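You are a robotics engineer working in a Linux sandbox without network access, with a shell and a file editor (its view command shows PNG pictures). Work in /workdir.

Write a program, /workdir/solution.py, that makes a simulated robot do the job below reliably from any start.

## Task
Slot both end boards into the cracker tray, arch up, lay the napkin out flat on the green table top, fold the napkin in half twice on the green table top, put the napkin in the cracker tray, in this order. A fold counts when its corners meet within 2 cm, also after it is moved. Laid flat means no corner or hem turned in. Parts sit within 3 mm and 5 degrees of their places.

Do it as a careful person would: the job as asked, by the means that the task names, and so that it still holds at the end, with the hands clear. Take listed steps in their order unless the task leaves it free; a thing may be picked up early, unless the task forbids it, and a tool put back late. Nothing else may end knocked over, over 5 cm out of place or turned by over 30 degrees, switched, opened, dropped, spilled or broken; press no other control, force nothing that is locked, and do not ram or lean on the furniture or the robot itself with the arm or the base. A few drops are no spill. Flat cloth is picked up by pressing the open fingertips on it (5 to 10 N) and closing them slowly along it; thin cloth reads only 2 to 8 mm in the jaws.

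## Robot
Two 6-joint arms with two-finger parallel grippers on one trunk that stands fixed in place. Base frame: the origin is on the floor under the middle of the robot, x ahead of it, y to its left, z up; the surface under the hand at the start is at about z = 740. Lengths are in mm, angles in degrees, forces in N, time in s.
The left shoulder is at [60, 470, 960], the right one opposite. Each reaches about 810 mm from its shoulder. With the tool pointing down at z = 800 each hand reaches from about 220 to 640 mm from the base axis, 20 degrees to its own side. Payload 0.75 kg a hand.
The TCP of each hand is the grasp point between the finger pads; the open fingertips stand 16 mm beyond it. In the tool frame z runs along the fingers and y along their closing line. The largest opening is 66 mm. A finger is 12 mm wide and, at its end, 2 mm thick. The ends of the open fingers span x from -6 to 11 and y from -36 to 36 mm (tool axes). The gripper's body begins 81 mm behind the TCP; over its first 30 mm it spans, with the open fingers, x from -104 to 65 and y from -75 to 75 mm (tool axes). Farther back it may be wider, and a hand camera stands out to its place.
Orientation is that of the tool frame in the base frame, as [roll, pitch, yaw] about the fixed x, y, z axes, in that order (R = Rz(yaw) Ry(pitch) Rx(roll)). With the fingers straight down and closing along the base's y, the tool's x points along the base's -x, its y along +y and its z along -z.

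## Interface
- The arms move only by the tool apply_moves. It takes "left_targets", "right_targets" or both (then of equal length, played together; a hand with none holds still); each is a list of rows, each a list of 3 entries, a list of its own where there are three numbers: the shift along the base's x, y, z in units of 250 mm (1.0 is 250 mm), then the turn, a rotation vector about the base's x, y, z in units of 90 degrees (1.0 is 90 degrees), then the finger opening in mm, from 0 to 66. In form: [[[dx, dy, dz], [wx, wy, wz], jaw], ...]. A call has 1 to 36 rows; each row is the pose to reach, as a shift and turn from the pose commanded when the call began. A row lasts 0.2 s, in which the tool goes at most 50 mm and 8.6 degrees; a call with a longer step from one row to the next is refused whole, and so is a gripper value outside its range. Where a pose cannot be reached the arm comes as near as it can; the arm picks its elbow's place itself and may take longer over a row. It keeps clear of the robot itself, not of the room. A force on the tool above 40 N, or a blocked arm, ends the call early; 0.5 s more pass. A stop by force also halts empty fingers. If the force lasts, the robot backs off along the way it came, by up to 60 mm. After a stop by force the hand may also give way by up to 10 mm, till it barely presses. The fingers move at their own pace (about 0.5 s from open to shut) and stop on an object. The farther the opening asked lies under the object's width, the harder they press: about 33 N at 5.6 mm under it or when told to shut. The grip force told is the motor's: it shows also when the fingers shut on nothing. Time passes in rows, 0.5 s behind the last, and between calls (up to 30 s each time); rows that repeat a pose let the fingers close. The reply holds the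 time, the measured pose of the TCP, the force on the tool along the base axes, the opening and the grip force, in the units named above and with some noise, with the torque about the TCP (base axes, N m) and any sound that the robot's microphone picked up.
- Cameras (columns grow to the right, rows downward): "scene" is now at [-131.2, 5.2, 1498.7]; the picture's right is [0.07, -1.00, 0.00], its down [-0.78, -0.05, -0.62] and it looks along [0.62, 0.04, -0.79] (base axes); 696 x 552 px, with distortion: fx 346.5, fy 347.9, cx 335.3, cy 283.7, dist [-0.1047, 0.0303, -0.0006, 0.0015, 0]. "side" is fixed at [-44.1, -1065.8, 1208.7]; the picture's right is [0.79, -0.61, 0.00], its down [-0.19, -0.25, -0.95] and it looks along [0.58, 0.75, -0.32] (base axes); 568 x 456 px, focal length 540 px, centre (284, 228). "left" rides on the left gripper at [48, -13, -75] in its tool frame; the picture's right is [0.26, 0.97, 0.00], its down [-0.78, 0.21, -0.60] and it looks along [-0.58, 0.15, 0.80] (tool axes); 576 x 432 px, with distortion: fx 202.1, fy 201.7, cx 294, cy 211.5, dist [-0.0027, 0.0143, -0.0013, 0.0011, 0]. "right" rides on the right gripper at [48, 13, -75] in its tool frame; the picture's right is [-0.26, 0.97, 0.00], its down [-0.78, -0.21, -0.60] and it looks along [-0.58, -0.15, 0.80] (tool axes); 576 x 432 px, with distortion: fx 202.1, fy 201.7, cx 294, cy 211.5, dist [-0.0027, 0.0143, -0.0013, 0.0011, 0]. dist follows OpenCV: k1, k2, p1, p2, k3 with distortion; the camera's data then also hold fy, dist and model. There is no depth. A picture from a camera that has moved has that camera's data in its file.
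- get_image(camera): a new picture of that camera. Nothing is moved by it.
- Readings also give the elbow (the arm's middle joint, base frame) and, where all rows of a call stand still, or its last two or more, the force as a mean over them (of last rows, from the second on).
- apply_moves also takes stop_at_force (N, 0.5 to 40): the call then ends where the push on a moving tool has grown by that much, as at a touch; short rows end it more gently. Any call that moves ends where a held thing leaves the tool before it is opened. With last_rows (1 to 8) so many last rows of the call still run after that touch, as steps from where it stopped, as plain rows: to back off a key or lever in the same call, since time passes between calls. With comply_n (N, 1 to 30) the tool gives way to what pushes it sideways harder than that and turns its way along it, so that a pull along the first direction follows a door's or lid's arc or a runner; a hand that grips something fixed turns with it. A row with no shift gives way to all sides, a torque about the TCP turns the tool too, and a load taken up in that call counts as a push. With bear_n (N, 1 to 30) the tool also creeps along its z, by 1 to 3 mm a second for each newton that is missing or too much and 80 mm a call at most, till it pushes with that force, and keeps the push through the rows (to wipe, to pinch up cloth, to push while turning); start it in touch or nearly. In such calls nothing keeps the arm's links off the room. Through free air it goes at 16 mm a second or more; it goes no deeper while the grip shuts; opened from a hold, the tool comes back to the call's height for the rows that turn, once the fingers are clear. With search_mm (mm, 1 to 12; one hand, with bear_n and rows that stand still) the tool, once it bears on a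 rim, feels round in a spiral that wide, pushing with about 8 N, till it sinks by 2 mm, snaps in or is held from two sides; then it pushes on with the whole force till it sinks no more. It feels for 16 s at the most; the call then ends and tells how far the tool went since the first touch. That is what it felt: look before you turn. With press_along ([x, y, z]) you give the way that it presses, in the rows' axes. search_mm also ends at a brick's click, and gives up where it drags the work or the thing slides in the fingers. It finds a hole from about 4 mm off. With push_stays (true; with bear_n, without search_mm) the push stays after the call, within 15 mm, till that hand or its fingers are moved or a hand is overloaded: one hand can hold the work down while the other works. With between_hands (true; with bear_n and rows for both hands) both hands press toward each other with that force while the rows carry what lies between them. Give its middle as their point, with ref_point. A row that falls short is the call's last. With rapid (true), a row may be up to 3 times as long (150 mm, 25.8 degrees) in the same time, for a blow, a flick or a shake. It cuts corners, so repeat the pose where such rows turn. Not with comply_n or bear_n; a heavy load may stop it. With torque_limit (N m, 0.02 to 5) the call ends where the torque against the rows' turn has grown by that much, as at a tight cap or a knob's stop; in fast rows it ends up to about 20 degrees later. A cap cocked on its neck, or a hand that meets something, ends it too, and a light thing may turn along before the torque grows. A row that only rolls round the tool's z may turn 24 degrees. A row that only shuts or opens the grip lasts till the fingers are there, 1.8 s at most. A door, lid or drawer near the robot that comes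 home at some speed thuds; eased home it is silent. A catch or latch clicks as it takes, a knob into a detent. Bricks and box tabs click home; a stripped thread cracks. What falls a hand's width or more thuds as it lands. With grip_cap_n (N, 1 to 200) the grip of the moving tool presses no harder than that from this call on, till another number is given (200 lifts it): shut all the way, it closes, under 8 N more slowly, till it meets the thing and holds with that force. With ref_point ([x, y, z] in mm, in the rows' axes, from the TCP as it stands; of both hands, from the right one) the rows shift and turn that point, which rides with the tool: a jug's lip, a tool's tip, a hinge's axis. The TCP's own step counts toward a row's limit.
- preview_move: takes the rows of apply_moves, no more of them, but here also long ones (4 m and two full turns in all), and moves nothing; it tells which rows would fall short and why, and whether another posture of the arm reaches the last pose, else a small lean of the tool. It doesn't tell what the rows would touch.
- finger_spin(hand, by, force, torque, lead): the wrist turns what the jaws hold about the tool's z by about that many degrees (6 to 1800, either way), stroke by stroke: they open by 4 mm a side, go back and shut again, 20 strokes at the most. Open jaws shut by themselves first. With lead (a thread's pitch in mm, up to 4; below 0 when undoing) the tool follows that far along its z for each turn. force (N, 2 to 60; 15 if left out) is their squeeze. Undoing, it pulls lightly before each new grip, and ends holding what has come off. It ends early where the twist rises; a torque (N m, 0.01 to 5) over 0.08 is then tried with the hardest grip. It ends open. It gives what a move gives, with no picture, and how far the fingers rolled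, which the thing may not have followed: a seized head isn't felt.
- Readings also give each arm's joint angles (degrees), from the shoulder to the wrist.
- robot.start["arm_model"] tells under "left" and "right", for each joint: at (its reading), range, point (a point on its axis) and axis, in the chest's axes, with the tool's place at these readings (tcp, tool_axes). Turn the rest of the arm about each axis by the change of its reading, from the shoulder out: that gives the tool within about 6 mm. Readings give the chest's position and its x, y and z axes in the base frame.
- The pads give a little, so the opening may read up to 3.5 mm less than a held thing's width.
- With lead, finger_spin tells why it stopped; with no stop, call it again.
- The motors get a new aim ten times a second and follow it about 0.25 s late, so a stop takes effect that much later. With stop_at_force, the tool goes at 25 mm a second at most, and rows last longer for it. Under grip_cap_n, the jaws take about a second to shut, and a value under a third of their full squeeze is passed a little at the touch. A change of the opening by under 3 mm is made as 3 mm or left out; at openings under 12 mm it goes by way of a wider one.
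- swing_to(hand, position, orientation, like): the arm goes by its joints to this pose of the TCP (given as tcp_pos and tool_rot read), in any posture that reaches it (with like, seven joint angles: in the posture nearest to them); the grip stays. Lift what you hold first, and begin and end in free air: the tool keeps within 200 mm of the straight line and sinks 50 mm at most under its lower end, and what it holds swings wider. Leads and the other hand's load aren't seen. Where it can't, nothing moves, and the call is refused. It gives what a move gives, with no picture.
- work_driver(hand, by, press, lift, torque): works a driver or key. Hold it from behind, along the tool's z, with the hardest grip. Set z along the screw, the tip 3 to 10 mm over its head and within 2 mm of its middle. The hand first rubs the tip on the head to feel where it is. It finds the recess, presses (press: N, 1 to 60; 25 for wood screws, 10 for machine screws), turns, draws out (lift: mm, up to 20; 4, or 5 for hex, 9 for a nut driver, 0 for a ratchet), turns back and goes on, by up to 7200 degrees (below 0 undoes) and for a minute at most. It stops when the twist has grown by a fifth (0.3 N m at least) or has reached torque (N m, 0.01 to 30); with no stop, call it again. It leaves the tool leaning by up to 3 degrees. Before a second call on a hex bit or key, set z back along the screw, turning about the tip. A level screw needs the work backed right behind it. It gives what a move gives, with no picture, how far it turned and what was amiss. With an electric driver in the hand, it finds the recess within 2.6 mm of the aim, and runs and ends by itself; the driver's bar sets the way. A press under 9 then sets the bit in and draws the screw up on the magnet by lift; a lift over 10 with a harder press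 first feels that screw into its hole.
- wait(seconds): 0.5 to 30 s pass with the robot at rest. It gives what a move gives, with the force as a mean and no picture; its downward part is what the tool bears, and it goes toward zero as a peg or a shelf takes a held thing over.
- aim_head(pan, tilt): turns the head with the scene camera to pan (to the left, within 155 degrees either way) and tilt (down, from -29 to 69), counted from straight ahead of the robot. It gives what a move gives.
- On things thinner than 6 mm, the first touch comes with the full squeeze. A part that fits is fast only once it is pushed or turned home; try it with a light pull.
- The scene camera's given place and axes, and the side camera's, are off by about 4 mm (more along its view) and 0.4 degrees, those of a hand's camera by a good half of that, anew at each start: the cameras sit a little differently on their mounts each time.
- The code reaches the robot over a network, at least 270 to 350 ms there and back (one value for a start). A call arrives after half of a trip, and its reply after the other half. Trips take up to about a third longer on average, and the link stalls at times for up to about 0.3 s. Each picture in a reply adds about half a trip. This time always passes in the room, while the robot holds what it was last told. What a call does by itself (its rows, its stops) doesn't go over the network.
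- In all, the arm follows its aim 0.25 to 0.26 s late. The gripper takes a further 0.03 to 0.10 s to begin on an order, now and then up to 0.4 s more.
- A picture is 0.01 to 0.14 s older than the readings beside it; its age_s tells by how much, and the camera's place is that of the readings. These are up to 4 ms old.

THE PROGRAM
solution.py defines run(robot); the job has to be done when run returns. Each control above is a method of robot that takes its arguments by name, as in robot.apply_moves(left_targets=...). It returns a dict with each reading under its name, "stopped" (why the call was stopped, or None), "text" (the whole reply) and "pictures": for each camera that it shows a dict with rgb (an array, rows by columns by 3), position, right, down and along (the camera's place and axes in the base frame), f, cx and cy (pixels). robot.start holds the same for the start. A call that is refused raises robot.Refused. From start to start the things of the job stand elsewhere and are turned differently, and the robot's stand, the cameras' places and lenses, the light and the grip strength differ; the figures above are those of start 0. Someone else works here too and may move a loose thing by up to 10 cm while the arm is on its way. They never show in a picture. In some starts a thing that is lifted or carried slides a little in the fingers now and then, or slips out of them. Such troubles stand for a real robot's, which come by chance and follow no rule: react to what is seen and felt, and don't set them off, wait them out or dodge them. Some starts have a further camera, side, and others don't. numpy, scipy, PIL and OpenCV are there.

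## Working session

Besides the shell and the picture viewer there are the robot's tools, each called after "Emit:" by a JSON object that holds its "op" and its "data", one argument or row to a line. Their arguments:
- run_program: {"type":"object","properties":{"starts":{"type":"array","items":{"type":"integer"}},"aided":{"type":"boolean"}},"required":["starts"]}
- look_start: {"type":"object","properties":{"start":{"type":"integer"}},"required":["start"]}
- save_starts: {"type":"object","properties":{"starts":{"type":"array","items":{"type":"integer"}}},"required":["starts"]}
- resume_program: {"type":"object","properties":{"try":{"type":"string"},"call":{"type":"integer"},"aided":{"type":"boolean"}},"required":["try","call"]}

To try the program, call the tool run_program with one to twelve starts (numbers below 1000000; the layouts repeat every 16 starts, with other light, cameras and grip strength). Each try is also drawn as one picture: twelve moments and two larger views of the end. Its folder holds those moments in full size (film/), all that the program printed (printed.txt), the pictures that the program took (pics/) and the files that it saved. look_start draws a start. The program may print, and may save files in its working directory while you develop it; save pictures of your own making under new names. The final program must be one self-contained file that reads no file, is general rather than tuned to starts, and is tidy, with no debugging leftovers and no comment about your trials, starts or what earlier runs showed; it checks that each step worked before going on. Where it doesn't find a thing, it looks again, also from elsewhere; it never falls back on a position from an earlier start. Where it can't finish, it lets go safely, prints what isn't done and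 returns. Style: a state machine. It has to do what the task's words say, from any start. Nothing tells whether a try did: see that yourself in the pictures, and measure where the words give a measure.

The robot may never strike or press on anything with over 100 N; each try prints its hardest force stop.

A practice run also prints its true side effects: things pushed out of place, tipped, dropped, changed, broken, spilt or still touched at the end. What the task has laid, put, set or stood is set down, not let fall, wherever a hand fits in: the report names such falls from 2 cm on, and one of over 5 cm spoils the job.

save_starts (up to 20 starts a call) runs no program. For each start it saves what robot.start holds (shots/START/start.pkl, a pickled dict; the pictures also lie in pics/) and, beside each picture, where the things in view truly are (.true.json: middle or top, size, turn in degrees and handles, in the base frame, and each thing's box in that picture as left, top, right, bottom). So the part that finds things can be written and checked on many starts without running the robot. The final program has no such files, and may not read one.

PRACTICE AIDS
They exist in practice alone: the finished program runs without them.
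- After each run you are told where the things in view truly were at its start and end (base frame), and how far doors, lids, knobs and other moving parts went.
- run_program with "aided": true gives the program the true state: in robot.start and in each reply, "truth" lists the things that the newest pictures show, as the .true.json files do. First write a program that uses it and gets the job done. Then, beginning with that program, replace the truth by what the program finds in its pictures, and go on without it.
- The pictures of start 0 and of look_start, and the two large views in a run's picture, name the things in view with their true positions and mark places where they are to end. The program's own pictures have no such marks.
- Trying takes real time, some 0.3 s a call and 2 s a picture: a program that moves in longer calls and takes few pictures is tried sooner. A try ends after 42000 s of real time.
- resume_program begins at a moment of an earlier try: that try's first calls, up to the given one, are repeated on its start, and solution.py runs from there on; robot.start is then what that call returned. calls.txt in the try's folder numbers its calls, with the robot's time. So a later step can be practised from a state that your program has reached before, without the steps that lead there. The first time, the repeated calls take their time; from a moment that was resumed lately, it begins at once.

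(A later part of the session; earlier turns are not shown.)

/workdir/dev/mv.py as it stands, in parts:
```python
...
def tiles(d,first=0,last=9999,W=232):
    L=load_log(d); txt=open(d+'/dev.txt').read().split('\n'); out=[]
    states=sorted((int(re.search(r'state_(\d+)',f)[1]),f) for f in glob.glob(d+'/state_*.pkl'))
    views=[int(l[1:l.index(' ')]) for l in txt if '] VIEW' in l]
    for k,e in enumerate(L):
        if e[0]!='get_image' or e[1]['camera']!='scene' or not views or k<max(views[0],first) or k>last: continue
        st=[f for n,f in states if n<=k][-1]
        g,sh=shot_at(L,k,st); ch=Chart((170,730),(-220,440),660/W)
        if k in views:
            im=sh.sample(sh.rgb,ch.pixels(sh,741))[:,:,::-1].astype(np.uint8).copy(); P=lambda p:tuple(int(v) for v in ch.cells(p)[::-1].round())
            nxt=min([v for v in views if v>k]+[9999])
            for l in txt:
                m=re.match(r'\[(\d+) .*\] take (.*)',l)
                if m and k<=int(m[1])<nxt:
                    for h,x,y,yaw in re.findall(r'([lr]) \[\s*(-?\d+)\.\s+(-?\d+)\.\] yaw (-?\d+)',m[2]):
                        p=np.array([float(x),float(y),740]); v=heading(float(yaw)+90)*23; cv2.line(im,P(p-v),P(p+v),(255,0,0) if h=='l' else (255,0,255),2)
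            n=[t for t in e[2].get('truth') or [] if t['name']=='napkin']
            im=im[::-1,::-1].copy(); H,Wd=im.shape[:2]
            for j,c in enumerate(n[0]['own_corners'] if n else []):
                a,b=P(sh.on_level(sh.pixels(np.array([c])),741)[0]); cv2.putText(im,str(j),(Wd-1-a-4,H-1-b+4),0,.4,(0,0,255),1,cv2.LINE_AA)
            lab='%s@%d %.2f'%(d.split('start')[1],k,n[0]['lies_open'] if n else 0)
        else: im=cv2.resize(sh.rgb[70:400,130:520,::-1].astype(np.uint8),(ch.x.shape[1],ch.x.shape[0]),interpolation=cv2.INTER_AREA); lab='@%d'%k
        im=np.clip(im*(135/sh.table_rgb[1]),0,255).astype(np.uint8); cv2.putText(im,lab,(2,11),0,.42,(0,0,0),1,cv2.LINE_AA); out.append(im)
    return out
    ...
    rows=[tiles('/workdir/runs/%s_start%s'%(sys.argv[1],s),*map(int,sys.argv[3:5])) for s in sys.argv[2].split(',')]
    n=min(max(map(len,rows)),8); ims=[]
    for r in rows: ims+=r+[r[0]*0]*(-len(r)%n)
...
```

Emit:
{"op": "run_program", "data": {
  "starts": [0,1,2,3,4,6,7,8,9,10,13,15],
  "aided": true
}}

```text
start 0: the program ran to its end; ended at 240 s after 86 calls; force stops 0; side effects: none; picture: runs/024_start0/film.png
truly, at the start (base frame, mm): cracker tray middle [418.0, -350.0, 761.0], turned -8.0 degrees; end board middle [612.0, -293.0, 775.0], turned -100.0 degrees; end board middle [655.0, -301.0, 775.0], turned -100.0 degrees; napkin middle [425.0, 376.0, 759.0], its own corners [[376.0, 390.0, 740.0], [350.0, 308.0, 741.0], [526.0, 376.0, 741.0], [437.0, 501.0, 741.0]], 28% lying open; green table top top [595.0, 40.0, 740.0], turned -90.0 degrees; cracker tray top [418.0, -350.0, 748.0], turned -8.0 degrees; pineapple pulp bundle middle [365.0, -740.0, 763.0], turned -90.0 degrees; small saucer middle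 [365.0, -740.0, 748.0], turned -90.0 degrees; juice glass middle [345.0, -855.0, 765.0], turned -90.0 degrees; wooden piston middle [400.0, -635.0, 763.0], turned -90.0 degrees; perforated sleeve middle [535.0, -665.0, 775.0], turned -90.0 degrees; juice pan middle [519.0, -815.0, 753.0], turned -90.0 degrees; press frame middle [472.0, -1040.0, 858.0], turned -90.0 degrees
truly, at the end (base frame, mm): cracker tray middle [418.0, -350.0, 761.0], turned -8.0 degrees; end board middle [612.0, -293.0, 775.0], turned -100.0 degrees; end board middle [655.0, -301.0, 775.0], turned -100.0 degrees; napkin middle [459.0, 40.0, 742.0], its own corners [[313.0, 229.0, 741.0], [284.0, -111.0, 742.0], [608.0, -88.0, 741.0], [645.0, 184.0, 741.0]], 89% lying open; green table top top [595.0, 40.0, 740.0], turned -90.0 degrees; cracker tray top [418.0, -350.0, 748.0], turned -8.0 degrees; wooden piston middle [400.0, -635.0, 763.0], turned -90.0 degrees; pineapple pulp bundle middle [365.0, -740.0, 763.0], turned -90.0 degrees; small saucer middle [365.0, -740.0, 748.0], turned -90.0 degrees; perforated sleeve middle [535.0, -665.0, 775.0], turned -90.0 degrees
dhhmmmh! ,1) (645,184,1) top 26 open 0.89 d [275 325 335 341 433 466]
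calls 86 sim 239 real 2381

start 1: the program ran to its end; ended at 236 s after 73 calls; force stops 0; side effects: none; picture: runs/024_start1/film.png
truly, at the start (base frame, mm): cracker tray middle [449.0, -191.0, 761.0], turned -166.0 degrees; end board middle [701.0, -272.0, 775.0], turned -118.0 degrees; end board middle [740.0, -292.0, 775.0], turned -118.0 degrees; napkin middle [422.0, 370.0, 758.0], its own corners [[381.0, 408.0, 741.0], [324.0, 338.0, 741.0], [523.0, 322.0, 741.0], [490.0, 478.0, 741.0]], 28% lying open; green table top top [645.0, 40.0, 740.0], turned -90.0 degrees; cracker tray top [449.0, -191.0, 748.0], turned -166.0 degrees; pineapple pulp bundle middle [415.0, -740.0, 763.0], turned -90.0 degrees; small saucer middle [415.0, -740.0, 748.0], turned -90.0 degrees; wooden piston middle [450.0, -635.0, 763.0], turned -90.0 degrees; juice glass middle [395.0, -855.0, 765.0], turned -90.0 degrees; perforated sleeve middle [585.0, -665.0, 775.0], turned -90.0 degrees; juice pan middle [569.0, -815.0, 753.0], turned -90.0 degrees
truly, at the end (base frame, mm): cracker tray middle [449.0, -191.0, 761.0], turned -166.0 degrees; end board middle [701.0, -272.0, 775.0], turned -118.0 degrees; end board middle [740.0, -292.0, 775.0], turned -118.0 degrees; napkin middle [424.0, 187.0, 742.0], its own corners [[585.0, 366.0, 742.0], [315.0, 270.0, 748.0], [309.0, 20.0, 775.0], [585.0, 25.0, 741.0]], 84% lying open; green table top top [645.0, 40.0, 740.0], turned -90.0 degrees; cracker tray top [449.0, -191.0, 748.0], turned -166.0 degrees; wooden piston middle [450.0, -635.0, 763.0], turned -90.0 degrees; pineapple pulp bundle middle [415.0, -740.0, 763.0], turned -90.0 degrees; small saucer middle [415.0, -740.0, 748.0],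 turned -90.0 degrees
dhhmhm ,35) (585,25,1) top 35 open 0.84 d [252 278 287 341 365 444]
calls 73 sim 235 real 3070

start 2: the program ran to its end; ended at 268 s after 93 calls; force stops 0; side effects: none; picture: runs/024_start2/film.png
truly, at the start (base frame, mm): cracker tray middle [420.0, -344.0, 761.0], turned 176.0 degrees; end board middle [635.0, -310.0, 775.0], turned -120.0 degrees; end board middle [673.0, -332.0, 775.0], turned -120.0 degrees; napkin middle [454.0, 333.0, 758.0], its own corners [[426.0, 385.0, 741.0], [341.0, 343.0, 741.0], [533.0, 252.0, 741.0], [528.0, 413.0, 743.0]], 29% lying open; green table top top [595.0, 40.0, 740.0], turned -90.0 degrees; cracker tray top [420.0, -344.0, 748.0], turned 176.0 degrees; pineapple pulp bundle middle [365.0, -740.0, 763.0], turned -90.0 degrees; small saucer middle [365.0, -740.0, 748.0], turned -90.0 degrees; juice glass middle [345.0, -855.0, 765.0], turned -90.0 degrees; wooden piston middle [400.0, -635.0, 763.0], turned -90.0 degrees; perforated sleeve middle [535.0, -665.0, 775.0], turned -90.0 degrees; juice pan middle [519.0, -815.0, 753.0], turned -90.0 degrees
truly, at the end (base frame, mm): cracker tray middle [420.0, -344.0, 761.0], turned 176.0 degrees; end board middle [635.0, -310.0, 775.0], turned -120.0 degrees; end board middle [673.0, -332.0, 775.0], turned -120.0 degrees; napkin middle [464.0, 21.0, 742.0], its own corners [[275.0, 116.0, 741.0], [357.0, -152.0, 741.0], [613.0, -68.0, 741.0], [596.0, 209.0, 750.0]], 89% lying open; green table top top [595.0, 40.0, 740.0], turned -90.0 degrees; cracker tray top [420.0, -344.0, 748.0], turned 176.0 degrees; wooden piston middle [400.0, -635.0, 763.0], turned -90.0 degrees; pineapple pulp bundle middle [365.0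, -740.0, 763.0], turned -90.0 degrees; small saucer middle [365.0, -740.0, 748.0], turned -90.0 degrees; perforated sleeve middle [535.0, -665.0, 775.0], turned -90.0 degrees
dhhmmmh! 1) (596,209,10) top 18 open 0.89 d [269 278 280 334 385 433]
calls 93 sim 267 real 2735

start 3: the program ran to its end; ended at 193 s after 62 calls; force stops 0; side effects: none; picture: runs/024_start3/film.png
truly, at the start (base frame, mm): cracker tray middle [424.0, -257.0, 761.0], turned -95.0 degrees; end board middle [646.0, -157.0, 775.0], turned -86.0 degrees; end board middle [690.0, -154.0, 775.0], turned -86.0 degrees; napkin middle [503.0, 403.0, 756.0], its own corners [[456.0, 439.0, 740.0], [428.0, 330.0, 741.0], [617.0, 362.0, 741.0], [582.0, 530.0, 741.0]], 32% lying open; green table top top [595.0, 90.0, 740.0], turned -90.0 degrees; cracker tray top [424.0, -257.0, 748.0], turned -95.0 degrees; pineapple pulp bundle middle [365.0, -690.0, 763.0], turned -90.0 degrees; juice glass middle [345.0, -805.0, 765.0], turned -90.0 degrees; small saucer middle [365.0, -690.0, 748.0], turned -90.0 degrees; juice pan middle [519.0, -765.0, 753.0], turned -90.0 degrees; perforated sleeve middle [535.0, -615.0, 775.0], turned -90.0 degrees; wooden piston middle [400.0, -585.0, 763.0], turned -90.0 degrees; press frame middle [472.0, -990.0, 858.0], turned -90.0 degrees
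truly, at the end (base frame, mm): cracker tray middle [424.0, -257.0, 761.0], turned -95.0 degrees; end board middle [646.0, -157.0, 775.0], turned -86.0 degrees; end board middle [690.0, -154.0, 775.0], turned -86.0 degrees; napkin middle [398.0, 60.0, 742.0], its own corners [[237.0, 232.0, 742.0], [246.0, -57.0, 741.0], [556.0, -123.0, 741.0], [568.0, 219.0, 742.0]], 91% lying open; green table top top [595.0, 90.0, 740.0], turned -90.0 degrees; cracker tray top [424.0, -257.0, 748.0], turned -95.0 degrees; wooden piston middle [400.0, -585.0, 763.0], turned -90.0 degrees; pineapple pulp bundle middle [365.0, -690.0, 763.0], turned -90.0 degrees; small saucer middle [365.0, -690.0, 748.0], turned -90.0 degrees; perforated sleeve middle [535.0, -615.0, 775.0], turned -90.0 degrees; juice glass middle [345.0, -805.0, 765.0], turned -90.0 degrees
dhh!mhm ,1) (568,219,2) top 18 open 0.91 d [289 317 331 342 424 477]
calls 62 sim 193 real 2289

start 4: the program ran to its end; ended at 222 s after 75 calls; force stops 0; side effects: none; picture: runs/024_start4/film.png
truly, at the start (base frame, mm): cracker tray middle [351.0, -256.0, 761.0], turned -87.0 degrees; end board middle [565.0, -134.0, 775.0], turned -111.0 degrees; end board middle [606.0, -149.0, 775.0], turned -111.0 degrees; napkin middle [397.0, 352.0, 759.0], its own corners [[378.0, 427.0, 741.0], [302.0, 354.0, 741.0], [480.0, 277.0, 741.0], [510.0, 408.0, 741.0]], 26% lying open; green table top top [545.0, 90.0, 740.0], turned -90.0 degrees; cracker tray top [351.0, -256.0, 748.0], turned -87.0 degrees; pineapple pulp bundle middle [315.0, -690.0, 763.0], turned -90.0 degrees; small saucer middle [315.0, -690.0, 748.0], turned -90.0 degrees; wooden piston middle [350.0, -585.0, 763.0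], turned -90.0 degrees; perforated sleeve middle [485.0, -615.0, 775.0], turned -90.0 degrees; juice glass middle [295.0, -805.0, 765.0], turned -90.0 degrees; juice pan middle [469.0, -765.0, 753.0], turned -90.0 degrees; press frame middle [422.0, -990.0, 858.0], turned -90.0 degrees
truly, at the end (base frame, mm): cracker tray middle [351.0, -256.0, 761.0], turned -87.0 degrees; end board middle [565.0, -134.0, 775.0], turned -111.0 degrees; end board middle [606.0, -149.0, 775.0], turned -111.0 degrees; napkin middle [413.0, 99.0, 741.0], its own corners [[587.0, 262.0, 741.0], [247.0, 266.0, 741.0], [236.0, -59.0, 741.0], [535.0, -25.0, 741.0]], 98% lying open; green table top top [545.0, 90.0, 740.0], turned -90.0 degrees; cracker tray top [351.0, -256.0, 748.0], turned -87.0 degrees; wooden piston middle [350.0, -585.0, 763.0], turned -90.0 degrees; pineapple pulp bundle middle [315.0, -690.0, 763.0], turned -90.0 degrees; small saucer middle [315.0, -690.0, 748.0], turned -90.0 degrees; perforated sleeve middle [485.0, -615.0, 775.0], turned -90.0 degrees; juice glass middle [295.0, -805.0, 765.0], turned -90.0 degrees
dhhmhmm ,1) (535,-25,1) top 12 open 0.98 d [292 301 325 340 409 476]
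calls 75 sim 221 real 2791

start 6: the program ran to its end; ended at 254 s after 89 calls; force stops 0; side effects: none; picture: runs/024_start6/film.png
truly, at the start (base frame, mm): cracker tray middle [352.0, -332.0, 761.0], turned -84.0 degrees; end board middle [595.0, -253.0, 775.0], turned -81.0 degrees; end board middle [638.0, -246.0, 775.0], turned -81.0 degrees; napkin middle [344.0, 309.0, 760.0], its own corners [[311.0, 363.0, 741.0], [246.0, 282.0, 742.0], [453.0, 275.0, 741.0], [368.0, 401.0, 743.0]], 25% lying open; green table top top [545.0, 90.0, 740.0], turned -90.0 degrees; cracker tray top [352.0, -332.0, 748.0], turned -84.0 degrees; pineapple pulp bundle middle [315.0, -690.0, 763.0], turned -90.0 degrees; small saucer middle [315.0, -690.0, 748.0], turned -90.0 degrees; juice glass middle [295.0, -805.0, 765.0], turned -90.0 degrees; wooden piston middle [350.0, -585.0, 763.0], turned -90.0 degrees; perforated sleeve middle [485.0, -615.0, 775.0], turned -90.0 degrees; juice pan middle [469.0, -765.0, 753.0], turned -90.0 degrees; press frame middle [422.0, -990.0, 858.0], turned -90.0 degrees; leaflet middle [694.0, 172.0, 873.0], turned -100.0 degrees
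truly, at the end (base frame, mm): cracker tray middle [352.0, -332.0, 761.0], turned -84.0 degrees; end board middle [595.0, -254.0, 775.0], turned -81.0 degrees; end board middle [638.0, -246.0, 775.0], turned -81.0 degrees; napkin middle [397.0, 20.0, 742.0], its own corners [[570.0, 184.0, 741.0], [231.0, 182.0, 745.0], [224.0, -102.0, 741.0], [561.0, -126.0, 741.0]], 87% lying open; green table top top [545.0, 90.0, 740.0], turned -90.0 degrees; cracker tray top [352.0, -332.0, 748.0], turned -84.0 degrees; wooden piston middle [350.0, -585.0, 763.0], turned -90.0 degrees; pineapple pulp bundle middle [315.0, -690.0, 763.0], turned -90.0 degrees; small saucer middle [315.0, -690.0, 748.0], turned -90.0 degrees; perforated sleeve middle [485.0, -615.0, 775.0], turned -90.0 degrees; juice glass middle [295.0, -805.0, 765.0], turned -90.0 degrees
dhhmmmh! 1) (561,-126,1) top 22 open 0.87 d [284 310 338 339 449 451]
calls 89 sim 253 real 2792

start 7: the program ran to its end; ended at 317 s after 115 calls; force stops 0; side effects: none; picture: runs/024_start7/film.png
truly, at the start (base frame, mm): cracker tray middle [462.0, -347.0, 761.0], turned 92.0 degrees; end board middle [663.0, -233.0, 775.0], turned -81.0 degrees; end board middle [706.0, -226.0, 775.0], turned -81.0 degrees; napkin middle [449.0, 323.0, 758.0], its own corners [[412.0, 355.0, 741.0], [344.0, 309.0, 742.0], [527.0, 256.0, 741.0], [544.0, 413.0, 741.0]], 28% lying open; green table top top [645.0, 40.0, 740.0], turned -90.0 degrees; cracker tray top [462.0, -347.0, 748.0], turned 92.0 degrees; pineapple pulp bundle middle [415.0, -740.0, 763.0], turned -90.0 degrees; small saucer middle [415.0, -740.0, 748.0], turned -90.0 degrees; juice glass middle [395.0, -855.0, 765.0], turned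 -90.0 degrees; wooden piston middle [450.0, -635.0, 763.0], turned -90.0 degrees; perforated sleeve middle [585.0, -665.0, 775.0], turned -90.0 degrees; juice pan middle [569.0, -815.0, 753.0], turned -90.0 degrees
truly, at the end (base frame, mm): cracker tray middle [462.0, -347.0, 761.0], turned 92.0 degrees; end board middle [663.0, -236.0, 775.0], turned -83.0 degrees; end board middle [707.0, -227.0, 775.0], turned -82.0 degrees; napkin middle [470.0, 29.0, 743.0], its own corners [[567.0, 175.0, 750.0], [294.0, 180.0, 742.0], [317.0, -158.0, 742.0], [660.0, -110.0, 742.0]], 89% lying open; green table top top [645.0, 40.0, 740.0], turned -90.0 degrees; cracker tray top [462.0, -347.0, 748.0], turned 92.0 degrees; wooden piston middle [450.0, -635.0, 763.0], turned -90.0 degrees; pineapple pulp bundle middle [415.0, -740.0, 763.0], turned -90.0 degrees; small saucer middle [415.0, -740.0, 748.0], turned -90.0 degrees
dhhmmmhmmm 2) (660,-110,2) top 27 open 0.89 d [273 300 339 346 416 467]
calls 115 sim 317 real 3195

start 8: the program ran to its end; ended at 247 s after 83 calls; force stops 0; side effects: none; picture: runs/024_start8/film.png
truly, at the start (base frame, mm): cracker tray middle [374.0, -252.0, 761.0], turned -87.0 degrees; end board middle [619.0, -223.0, 775.0], turned -91.0 degrees; end board middle [663.0, -223.0, 775.0], turned -91.0 degrees; napkin middle [382.0, 425.0, 758.0], its own corners [[342.0, 457.0, 741.0], [292.0, 379.0, 748.0], [485.0, 420.0, 741.0], [444.0, 556.0, 741.0]], 27% lying open; green table top top [545.0, 90.0, 740.0], turned -90.0 degrees; cracker tray top [374.0, -252.0, 748.0], turned -87.0 degrees; pineapple pulp bundle middle [315.0, -690.0, 763.0], turned -90.0 degrees; small saucer middle [315.0,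 -690.0, 748.0], turned -90.0 degrees; juice glass middle [295.0, -805.0, 765.0], turned -90.0 degrees; perforated sleeve middle [485.0, -615.0, 775.0], turned -90.0 degrees; wooden piston middle [350.0, -585.0, 763.0], turned -90.0 degrees; leaflet middle [739.0, 182.0, 873.0], turned -85.0 degrees; juice pan middle [469.0, -765.0, 753.0], turned -90.0 degrees; press frame middle [422.0, -990.0, 858.0], turned -90.0 degrees
truly, at the end (base frame, mm): cracker tray middle [374.0, -252.0, 761.0], turned -87.0 degrees; end board middle [619.0, -223.0, 775.0], turned -91.0 degrees; end board middle [663.0, -223.0, 775.0], turned -91.0 degrees; napkin middle [435.0, 74.0, 743.0], its own corners [[272.0, -87.0, 741.0], [556.0, -27.0, 741.0], [628.0, 212.0, 744.0], [293.0, 252.0, 746.0]], 84% lying open; green table top top [545.0, 90.0, 740.0], turned -90.0 degrees; cracker tray top [374.0, -252.0, 748.0], turned -87.0 degrees; wooden piston middle [350.0, -585.0, 763.0], turned -90.0 degrees; pineapple pulp bundle middle [315.0, -690.0, 763.0], turned -90.0 degrees; small saucer middle [315.0, -690.0, 748.0], turned -90.0 degrees; perforated sleeve middle [485.0, -615.0, 775.0], turned -90.0 degrees; juice glass middle [295.0, -805.0, 765.0], turned -90.0 degrees
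dhhmmmh ,4) (293,252,6) top 24 open 0.84 d [250 290 337 340 383 465]
calls 83 sim 246 real 2596

start 9: the program ran to its end; ended at 186 s after 60 calls; force stops 0; side effects: none; picture: runs/024_start9/film.png
truly, at the start (base frame, mm): cracker tray middle [362.0, -301.0, 761.0], turned -89.0 degrees; end board middle [583.0, -216.0, 775.0], turned -77.0 degrees; end board middle [626.0, -206.0, 775.0], turned -77.0 degrees; napkin middle [403.0, 327.0, 756.0], its own corners [[345.0, 357.0, 740.0], [303.0, 263.0, 741.0], [500.0, 318.0, 741.0], [441.0, 462.0, 741.0]], 33% lying open; green table top top [545.0, 40.0, 740.0], turned -90.0 degrees; cracker tray top [362.0, -301.0, 748.0], turned -89.0 degrees; pineapple pulp bundle middle [315.0, -740.0, 763.0], turned -90.0 degrees; small saucer middle [315.0, -740.0, 748.0], turned -90.0 degrees; wooden piston middle [350.0, -635.0, 763.0], turned -90.0 degrees; juice glass middle [295.0, -855.0, 765.0], turned -90.0 degrees; perforated sleeve middle [485.0, -665.0, 775.0], turned -90.0 degrees; juice pan middle [469.0, -815.0, 753.0], turned -90.0 degrees; press frame middle [422.0, -1040.0, 858.0], turned -90.0 degrees
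truly, at the end (base frame, mm): cracker tray middle [362.0, -301.0, 761.0], turned -89.0 degrees; end board middle [583.0, -216.0, 775.0], turned -77.0 degrees; end board middle [626.0, -206.0, 775.0], turned -77.0 degrees; napkin middle [423.0, 50.0, 744.0], its own corners [[244.0, 212.0, 741.0], [317.0, -109.0, 741.0], [525.0, -34.0, 741.0], [588.0, 199.0, 741.0]], 78% lying open; green table top top [545.0, 40.0, 740.0], turned -90.0 degrees; cracker tray top [362.0, -301.0, 748.0], turned -89.0 degrees; wooden piston middle [350.0, -635.0, 763.0], turned -90.0 degrees; pineapple pulp bundle middle [315.0, -740.0, 763.0], turned -90.0 degrees; perforated sleeve middle [485.0, -665.0, 775.0], turned -90.0 degrees; small saucer middle [315.0, -740.0, 748.0], turned -90.0 degrees
dhh!h! ,1) (588,199,1) top 33 open 0.78 d [221 241 329 344 373 410]
calls 60 sim 185 real 2110

start 10: the program ran to its end; ended at 277 s after 97 calls; force stops 0; side effects: none; picture: runs/024_start10/film.png
truly, at the start (base frame, mm): cracker tray middle [358.0, -330.0, 761.0], turned -94.0 degrees; end board middle [549.0, -142.0, 775.0], turned -101.0 degrees; end board middle [592.0, -151.0, 775.0], turned -101.0 degrees; napkin middle [368.0, 307.0, 759.0], its own corners [[337.0, 347.0, 741.0], [260.0, 296.0, 741.0], [458.0, 227.0, 741.0], [481.0, 399.0, 762.0]], 30% lying open; green table top top [545.0, 40.0, 740.0], turned -90.0 degrees; cracker tray top [358.0, -330.0, 748.0], turned -94.0 degrees; pineapple pulp bundle middle [315.0, -740.0, 763.0], turned -90.0 degrees; small saucer middle [315.0, -740.0, 748.0], turned -90.0 degrees; wooden piston middle [350.0, -635.0, 763.0], turned -90.0 degrees; perforated sleeve middle [485.0, -665.0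, 775.0], turned -90.0 degrees; juice glass middle [295.0, -855.0, 765.0], turned -90.0 degrees; juice pan middle [469.0, -815.0, 753.0], turned -90.0 degrees; leaflet middle [734.0, 78.0, 873.0], turned -91.0 degrees; press frame middle [422.0, -1040.0, 858.0], turned -90.0 degrees
truly, at the end (base frame, mm): cracker tray middle [358.0, -330.0, 761.0], turned -94.0 degrees; end board middle [549.0, -142.0, 775.0], turned -102.0 degrees; end board middle [592.0, -151.0, 775.0], turned -101.0 degrees; napkin middle [350.0, 91.0, 755.0], its own corners [[323.0, 159.0, 741.0], [431.0, 106.0, 741.0], [290.0, 110.0, 768.0], [323.0, 125.0, 749.0]], 20% lying open; green table top top [545.0, 40.0, 740.0], turned -90.0 degrees; cracker tray top [358.0, -330.0, 748.0], turned -94.0 degrees; wooden piston middle [350.0, -635.0, 763.0], turned -90.0 degrees; pineapple pulp bundle middle [315.0, -740.0, 763.0], turned -90.0 degrees; perforated sleeve middle [485.0, -665.0, 775.0], turned -90.0 degrees; small saucer middle [315.0, -740.0, 748.0], turned -90.0 degrees
dhhmmmh! 28) (323,125,9) top 61 open 0.20 d [ 35  41  65 110 120 144]
calls 97 sim 276 real 2918

start 13: the program ran to its end; ended at 232 s after 80 calls; force stops 0; side effects: none; picture: runs/024_start13/film.png
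truly, at the start (base frame, mm): cracker tray middle [363.0, -240.0, 761.0], turned -93.0 degrees; end board middle [573.0, -130.0, 775.0], turned -118.0 degrees; end board middle [612.0, -151.0, 775.0], turned -118.0 degrees; napkin middle [368.0, 427.0, 761.0], its own corners [[323.0, 471.0, 741.0], [273.0, 386.0, 748.0], [477.0, 423.0, 741.0], [433.0, 533.0, 741.0]], 24% lying open; green table top top [545.0, 90.0, 740.0], turned -90.0 degrees; cracker tray top [363.0, -240.0, 748.0], turned -93.0 degrees; pineapple pulp bundle middle [315.0, -690.0, 763.0], turned -90.0 degrees; small saucer middle [315.0, -690.0, 748.0], turned -90.0 degrees; wooden piston middle [350.0, -585.0, 763.0], turned -90.0 degrees; perforated sleeve middle [485.0, -615.0, 775.0], turned -90.0 degrees; juice glass middle [295.0, -805.0, 765.0], turned -90.0 degrees; juice pan middle [469.0, -765.0, 753.0], turned -90.0 degrees; press frame middle [422.0, -990.0, 858.0], turned -90.0 degrees
truly, at the end (base frame, mm): cracker tray middle [363.0, -240.0, 761.0], turned -93.0 degrees; end board middle [573.0, -130.0, 775.0], turned -118.0 degrees; end board middle [612.0, -151.0, 775.0], turned -118.0 degrees; napkin middle [393.0, 79.0, 742.0], its own corners [[255.0, 273.0, 741.0], [241.0, -37.0, 741.0], [513.0, -17.0, 741.0], [583.0, 218.0, 742.0]], 92% lying open; green table top top [545.0, 90.0, 740.0], turned -90.0 degrees; cracker tray top [363.0, -240.0, 748.0], turned -93.0 degrees; wooden piston middle [350.0, -585.0, 763.0], turned -90.0 degrees; pineapple pulp bundle middle [315.0, -690.0, 763.0], turned -90.0 degrees; small saucer middle [315.0, -690.0, 748.0], turned -90.0 degrees; perforated sleeve middle [485.0, -615.0, 775.0], turned -90.0 degrees; juice glass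 middle [295.0, -805.0, 765.0], turned -90.0 degrees
dhhhm ,1) (583,218,2) top 23 open 0.92 d [245 273 310 333 388 427]
calls 80 sim 231 real 2536

start 15: the program ran to its end; ended at 192 s after 71 calls; force stops 0; side effects: none; picture: runs/024_start15/film.png
truly, at the start (base frame, mm): cracker tray middle [360.0, -174.0, 761.0], turned -93.0 degrees; end board middle [586.0, -141.0, 775.0], turned -76.0 degrees; end board middle [628.0, -130.0, 775.0], turned -76.0 degrees; napkin middle [422.0, 405.0, 757.0], its own corners [[385.0, 452.0, 741.0], [315.0, 373.0, 741.0], [524.0, 367.0, 741.0], [532.0, 508.0, 745.0]], 30% lying open; green table top top [545.0, 90.0, 740.0], turned -90.0 degrees; cracker tray top [360.0, -174.0, 748.0], turned -93.0 degrees; pineapple pulp bundle middle [315.0, -690.0, 763.0], turned -90.0 degrees; perforated sleeve middle [485.0, -615.0, 775.0], turned -90.0 degrees; small saucer middle [315.0, -690.0, 748.0], turned -90.0 degrees; wooden piston middle [350.0, -585.0, 763.0], turned -90.0 degrees; juice glass middle [295.0, -805.0, 765.0], turned -90.0 degrees; juice pan middle [469.0, -765.0, 753.0], turned -90.0 degrees; press frame middle [422.0, -990.0, 858.0], turned -90.0 degrees
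truly, at the end (base frame, mm): cracker tray middle [360.0, -174.0, 761.0], turned -93.0 degrees; end board middle [586.0, -141.0, 775.0], turned -76.0 degrees; end board middle [628.0, -130.0, 775.0], turned -76.0 degrees; napkin middle [396.0, 161.0, 741.0], its own corners [[298.0, 383.0, 741.0], [217.0, 67.0, 741.0], [498.0, -57.0, 741.0], [614.0, 264.0, 741.0]], 97% lying open; green table top top [545.0, 90.0, 740.0], turned -90.0 degrees; cracker tray top [360.0, -174.0, 748.0], turned -93.0 degrees; wooden piston middle [350.0, -585.0, 763.0], turned -90.0 degrees; pineapple pulp bundle middle [315.0, -690.0, 763.0], turned -90.0 degrees; small saucer middle [315.0, -690.0, 748.0], turned -90.0 degrees; perforated sleeve middle [485.0, -615.0, 775.0], turned -90.0 degrees; juice glass middle [295.0, -805.0, 765.0], turned -90.0 degrees
dhddhmhm ,1) (614,264,1) top 14 open 0.97 d [307 326 338 341 443 483]
calls 71 sim 192 real 2127
```

```bash
cd /workdir; cd dev; python3 mv.py 024 0,2,3,4 ; grep -h SETBACK ../runs/024_start*/dev.txt | grep -v "in hang" | cut -c1-120
```

```text
[84 t234 r2354] SETBACK in take the fingers did not get hold of the napkin
[89 t249 r2576] SETBACK in stretch the napkin slipped from the fingers
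[90 t257 r2696] SETBACK in take the fingers did not get hold of the napkin
[48 t138 r1598] SETBACK in take the fingers did not get hold of the napkin
[87 t247 r2762] SETBACK in take the fingers did not get hold of the napkin
[48 t141 r1657] SETBACK in take the fingers did not get hold of the napkin
[58 t178 r2080] SETBACK in take the fingers did not get hold of the napkin
```

View /workdir/v/a.png

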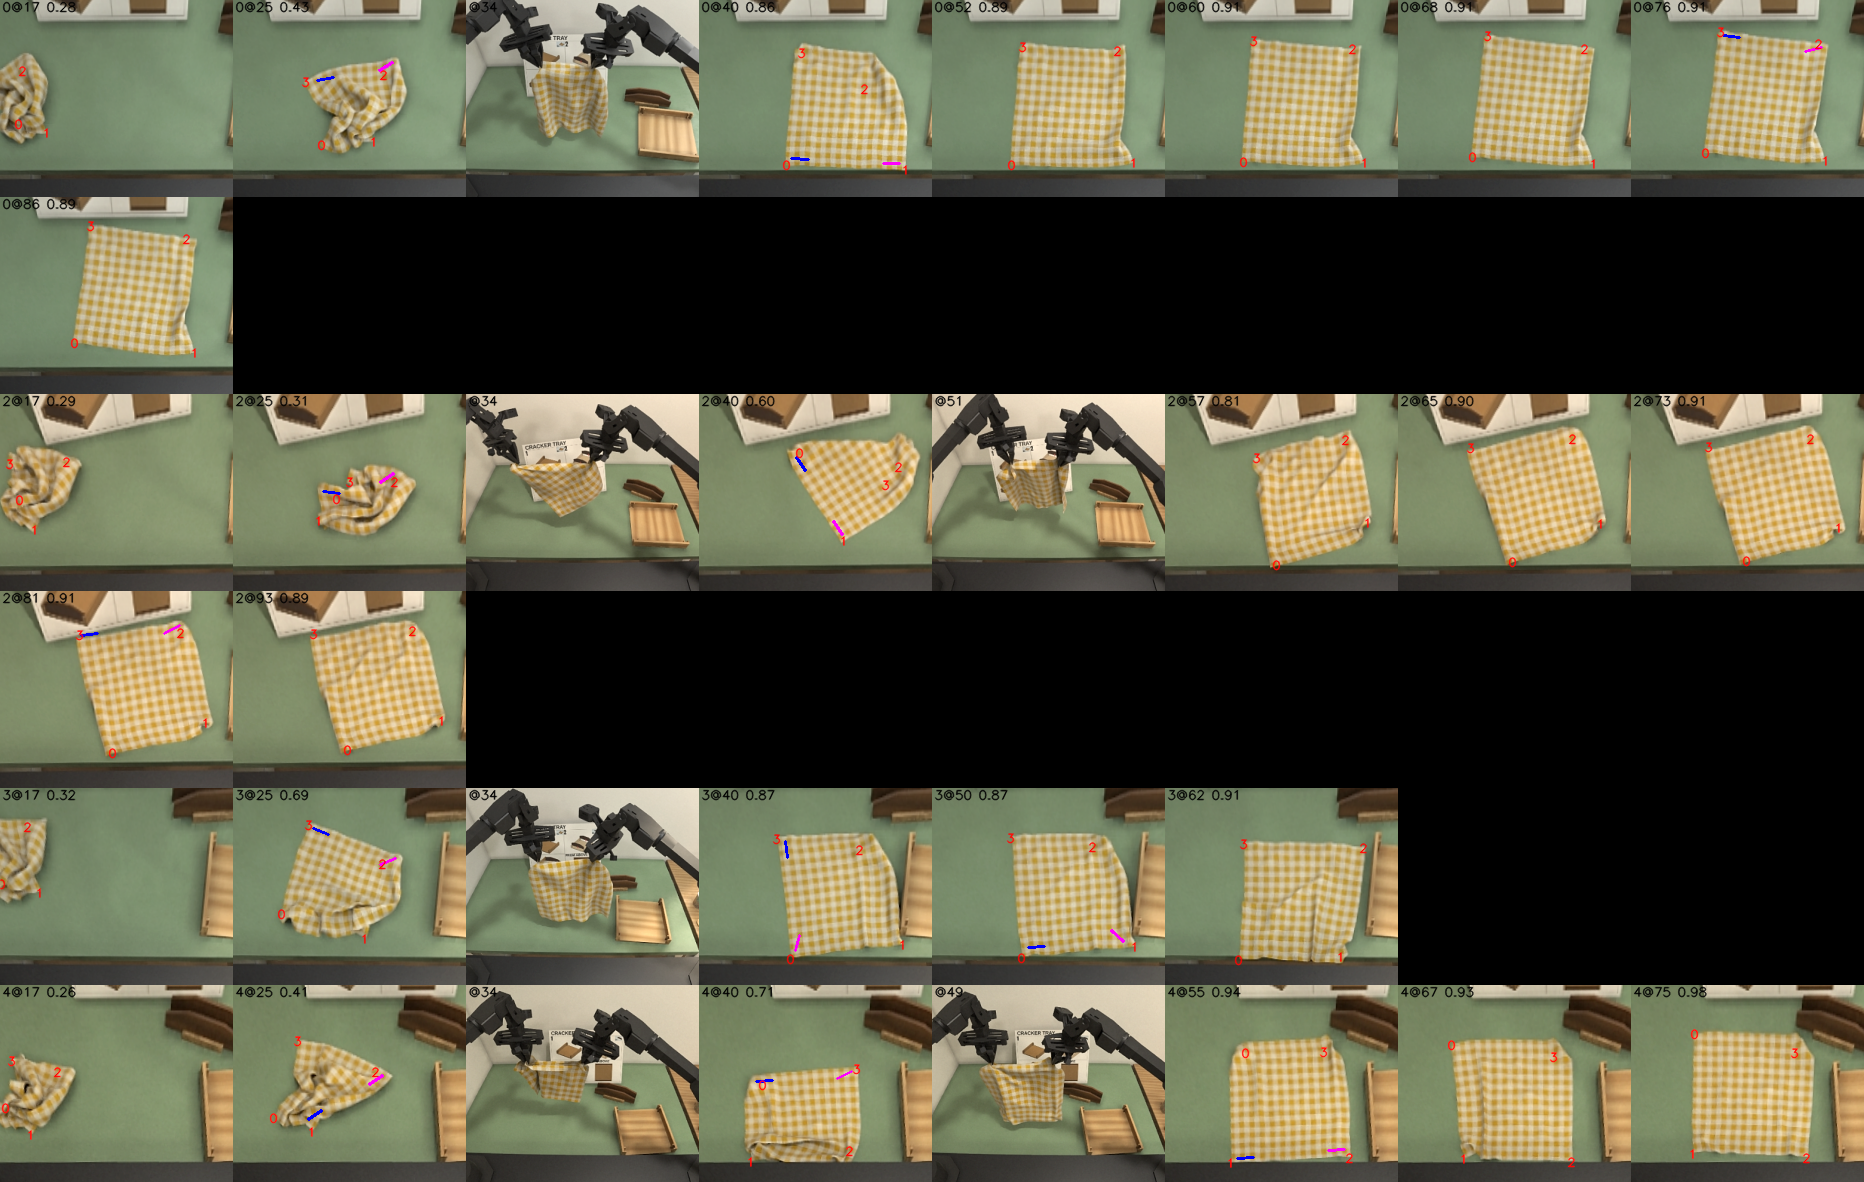

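```bash
cd /workdir/dev; sed -i 's/n=min(max(map(len,rows)),8); ims=\[\]/n=min(max(map(len,rows)),9); ims=[]/; s/W=232/W=206/' mv.py; sed -i "s/if e\[0\]!='get_image' or e\[1\]\['camera'\]!='scene' or not views or k<max(views\[0\],first) or k>last: continue/if e[0]!='get_image' or e[1]['camera']!='scene' or not views or k<max(views[0],first) or k>last or (k not in views and os.environ.get('NOAIR')): continue/" mv.py; sed -i "s/(0,0,255),1,cv2.LINE_AA)\$/(0,0,255) if c[2]<741.5 else (255,0,0),1,cv2.LINE_AA)/" mv.py; NOAIR=1 python3 mv.py 024 1,6,7,8,9,10,13,15 20; for a in 0:76:86 2:81:91 3:40:49 6:78:88 9:40:59 10:80:90; do IFS=: read s f l <<< $a; awk -F'[][ ]' -v f=$f -v l=$l '$2>=f && $2<=l' ../runs/024_start$s/dev.txt | grep -E "take l|pinch l|pinch r|text|stopped|stretched" | cut -c1-140 | sed "s/^/$s /"; done
```

```text
0 [76 t211 r2065] take l [625. 155.] yaw 173 lean 30 r [588. -78.] yaw -165 lean 30
0 [80 t225 r2175] pinch l tip [635. 134. 745.] F [-6.  7. 14.] gap 1.9 fl 1.7 r tip [605. -57. 746.] F [-6. -7. 13.] gap 0.0 fl 2.5 (311,234,1
0 [82 t229 r2274] pinch r tip [603. -50. 746.] F [-5. -5. 13.] gap 0.0 fl 2.4 (311,234,1) (286,-111,1) (608,-37,0) (644,148,1) top 26 open 0.8
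2 [81 t231 r2455] take l [605. 186.] yaw -173 lean 25 r [620. -48.] yaw 29 lean 40
2 [86 t249 r2576] pinch l tip [611. 166. 742.] F [-13.   9.  13.] gap 0.0 fl -1.0 r tip [633. -27. 747.] F [-2. -4. 10.] gap 1.8 fl 2.8 (277,1
2 [88 t253 r2630] pinch l tip [612. 166. 742.] F [-10.   7.  12.] gap 0.0 fl -0.9 (277,117,1) (358,-150,1) (601,-52,0) (597,211,10) top 19 ope
3 [40 t115 r1334] take l [553. 192.] yaw 97 lean 5 r [288. 162.] yaw -105 lean 30
3 [44 t129 r1440] pinch l tip [541. 184. 739.] F [-0. -0. 13.] gap 0.0 fl -2.0 r tip [305. 179. 747.] F [-5. -6. 14.] gap 1.8 fl 3.2 (283,196,
3 [46 t134 r1525] pinch l tip [541. 182. 739.] F [ 0. -0. 13.] gap 0.0 fl -2.2 (283,196,1) (276,-133,2) (556,-13,1) (592,209,1) top 27 open 0.
6 [79 t223 r2499] take l [542. 163.] yaw 92 lean 10 r [276. 166.] yaw -88 lean 35
6 [83 t239 r2622] pinch l tip [527. 154. 742.] F [-0.  1. 14.] gap 0.0 fl 0.2 r tip [303. 179. 743.] F [-2. -2. 12.] gap 1.9 fl -0.2 (578,176,
6 [85 t242 r2687] pinch l tip [526. 153. 742.] F [-2.  0. 14.] gap 0.0 fl 0.3 (577,175,1) (273,174,5) (223,-101,1) (561,-126,1) top 22 open 0.
9 [40 t110 r1230] take l [543. 173.] yaw -92 lean 5 r [282. 192.] yaw -92 lean 40
9 [44 t128 r1411] pinch l tip [530. 168. 740.] F [-3.  3. 12.] gap 0.0 fl -0.7 r tip [306. 204. 751.] F [-3. -4. 14.] gap 0.7 fl 6.9 (296,221,
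9 [46 t136 r1574] pinch l tip [529. 165. 740.] F [-3.  1. 13.] gap 1.0 fl -0.7 r tip [304. 206. 751.] F [-4. -4. 14.] gap 0.0 fl 6.8 (296,223,
9 [50 t148 r1684] take l [542. 168.] yaw 88 lean 10 r [286. 188.] yaw -92 lean 40
9 [54 t166 r1854] pinch l tip [529. 163. 741.] F [ 0.  0. 13.] gap 0.0 fl -0.9 r tip [312. 199. 751.] F [-4. -6. 13.] gap 4.1 fl 6.8 (293,225,
9 [56 t174 r1996] pinch l tip [529. 160. 741.] F [ 2. -1. 14.] gap 0.0 fl -0.8 (294,225,4) (315,-108,1) (525,-34,1) (596,190,1) top 33 open 0.
10 [81 t220 r2077] take l [524.  20.] yaw -90 lean 25 r [273.  17.] yaw -90 lean 0
10 [85 t237 r2326] pinch l tip [512.  11. 745.] F [-3.  4. 13.] gap 4.2 fl 1.9 r tip [292.  28. 745.] F [-4. -4. 13.] gap 2.7 fl 4.4 (236,301,1
10 [89 t249 r2576]   stopped: stopped in row 7 (right hand): the held thing left the tool; the commanded pose is now the measured one
```

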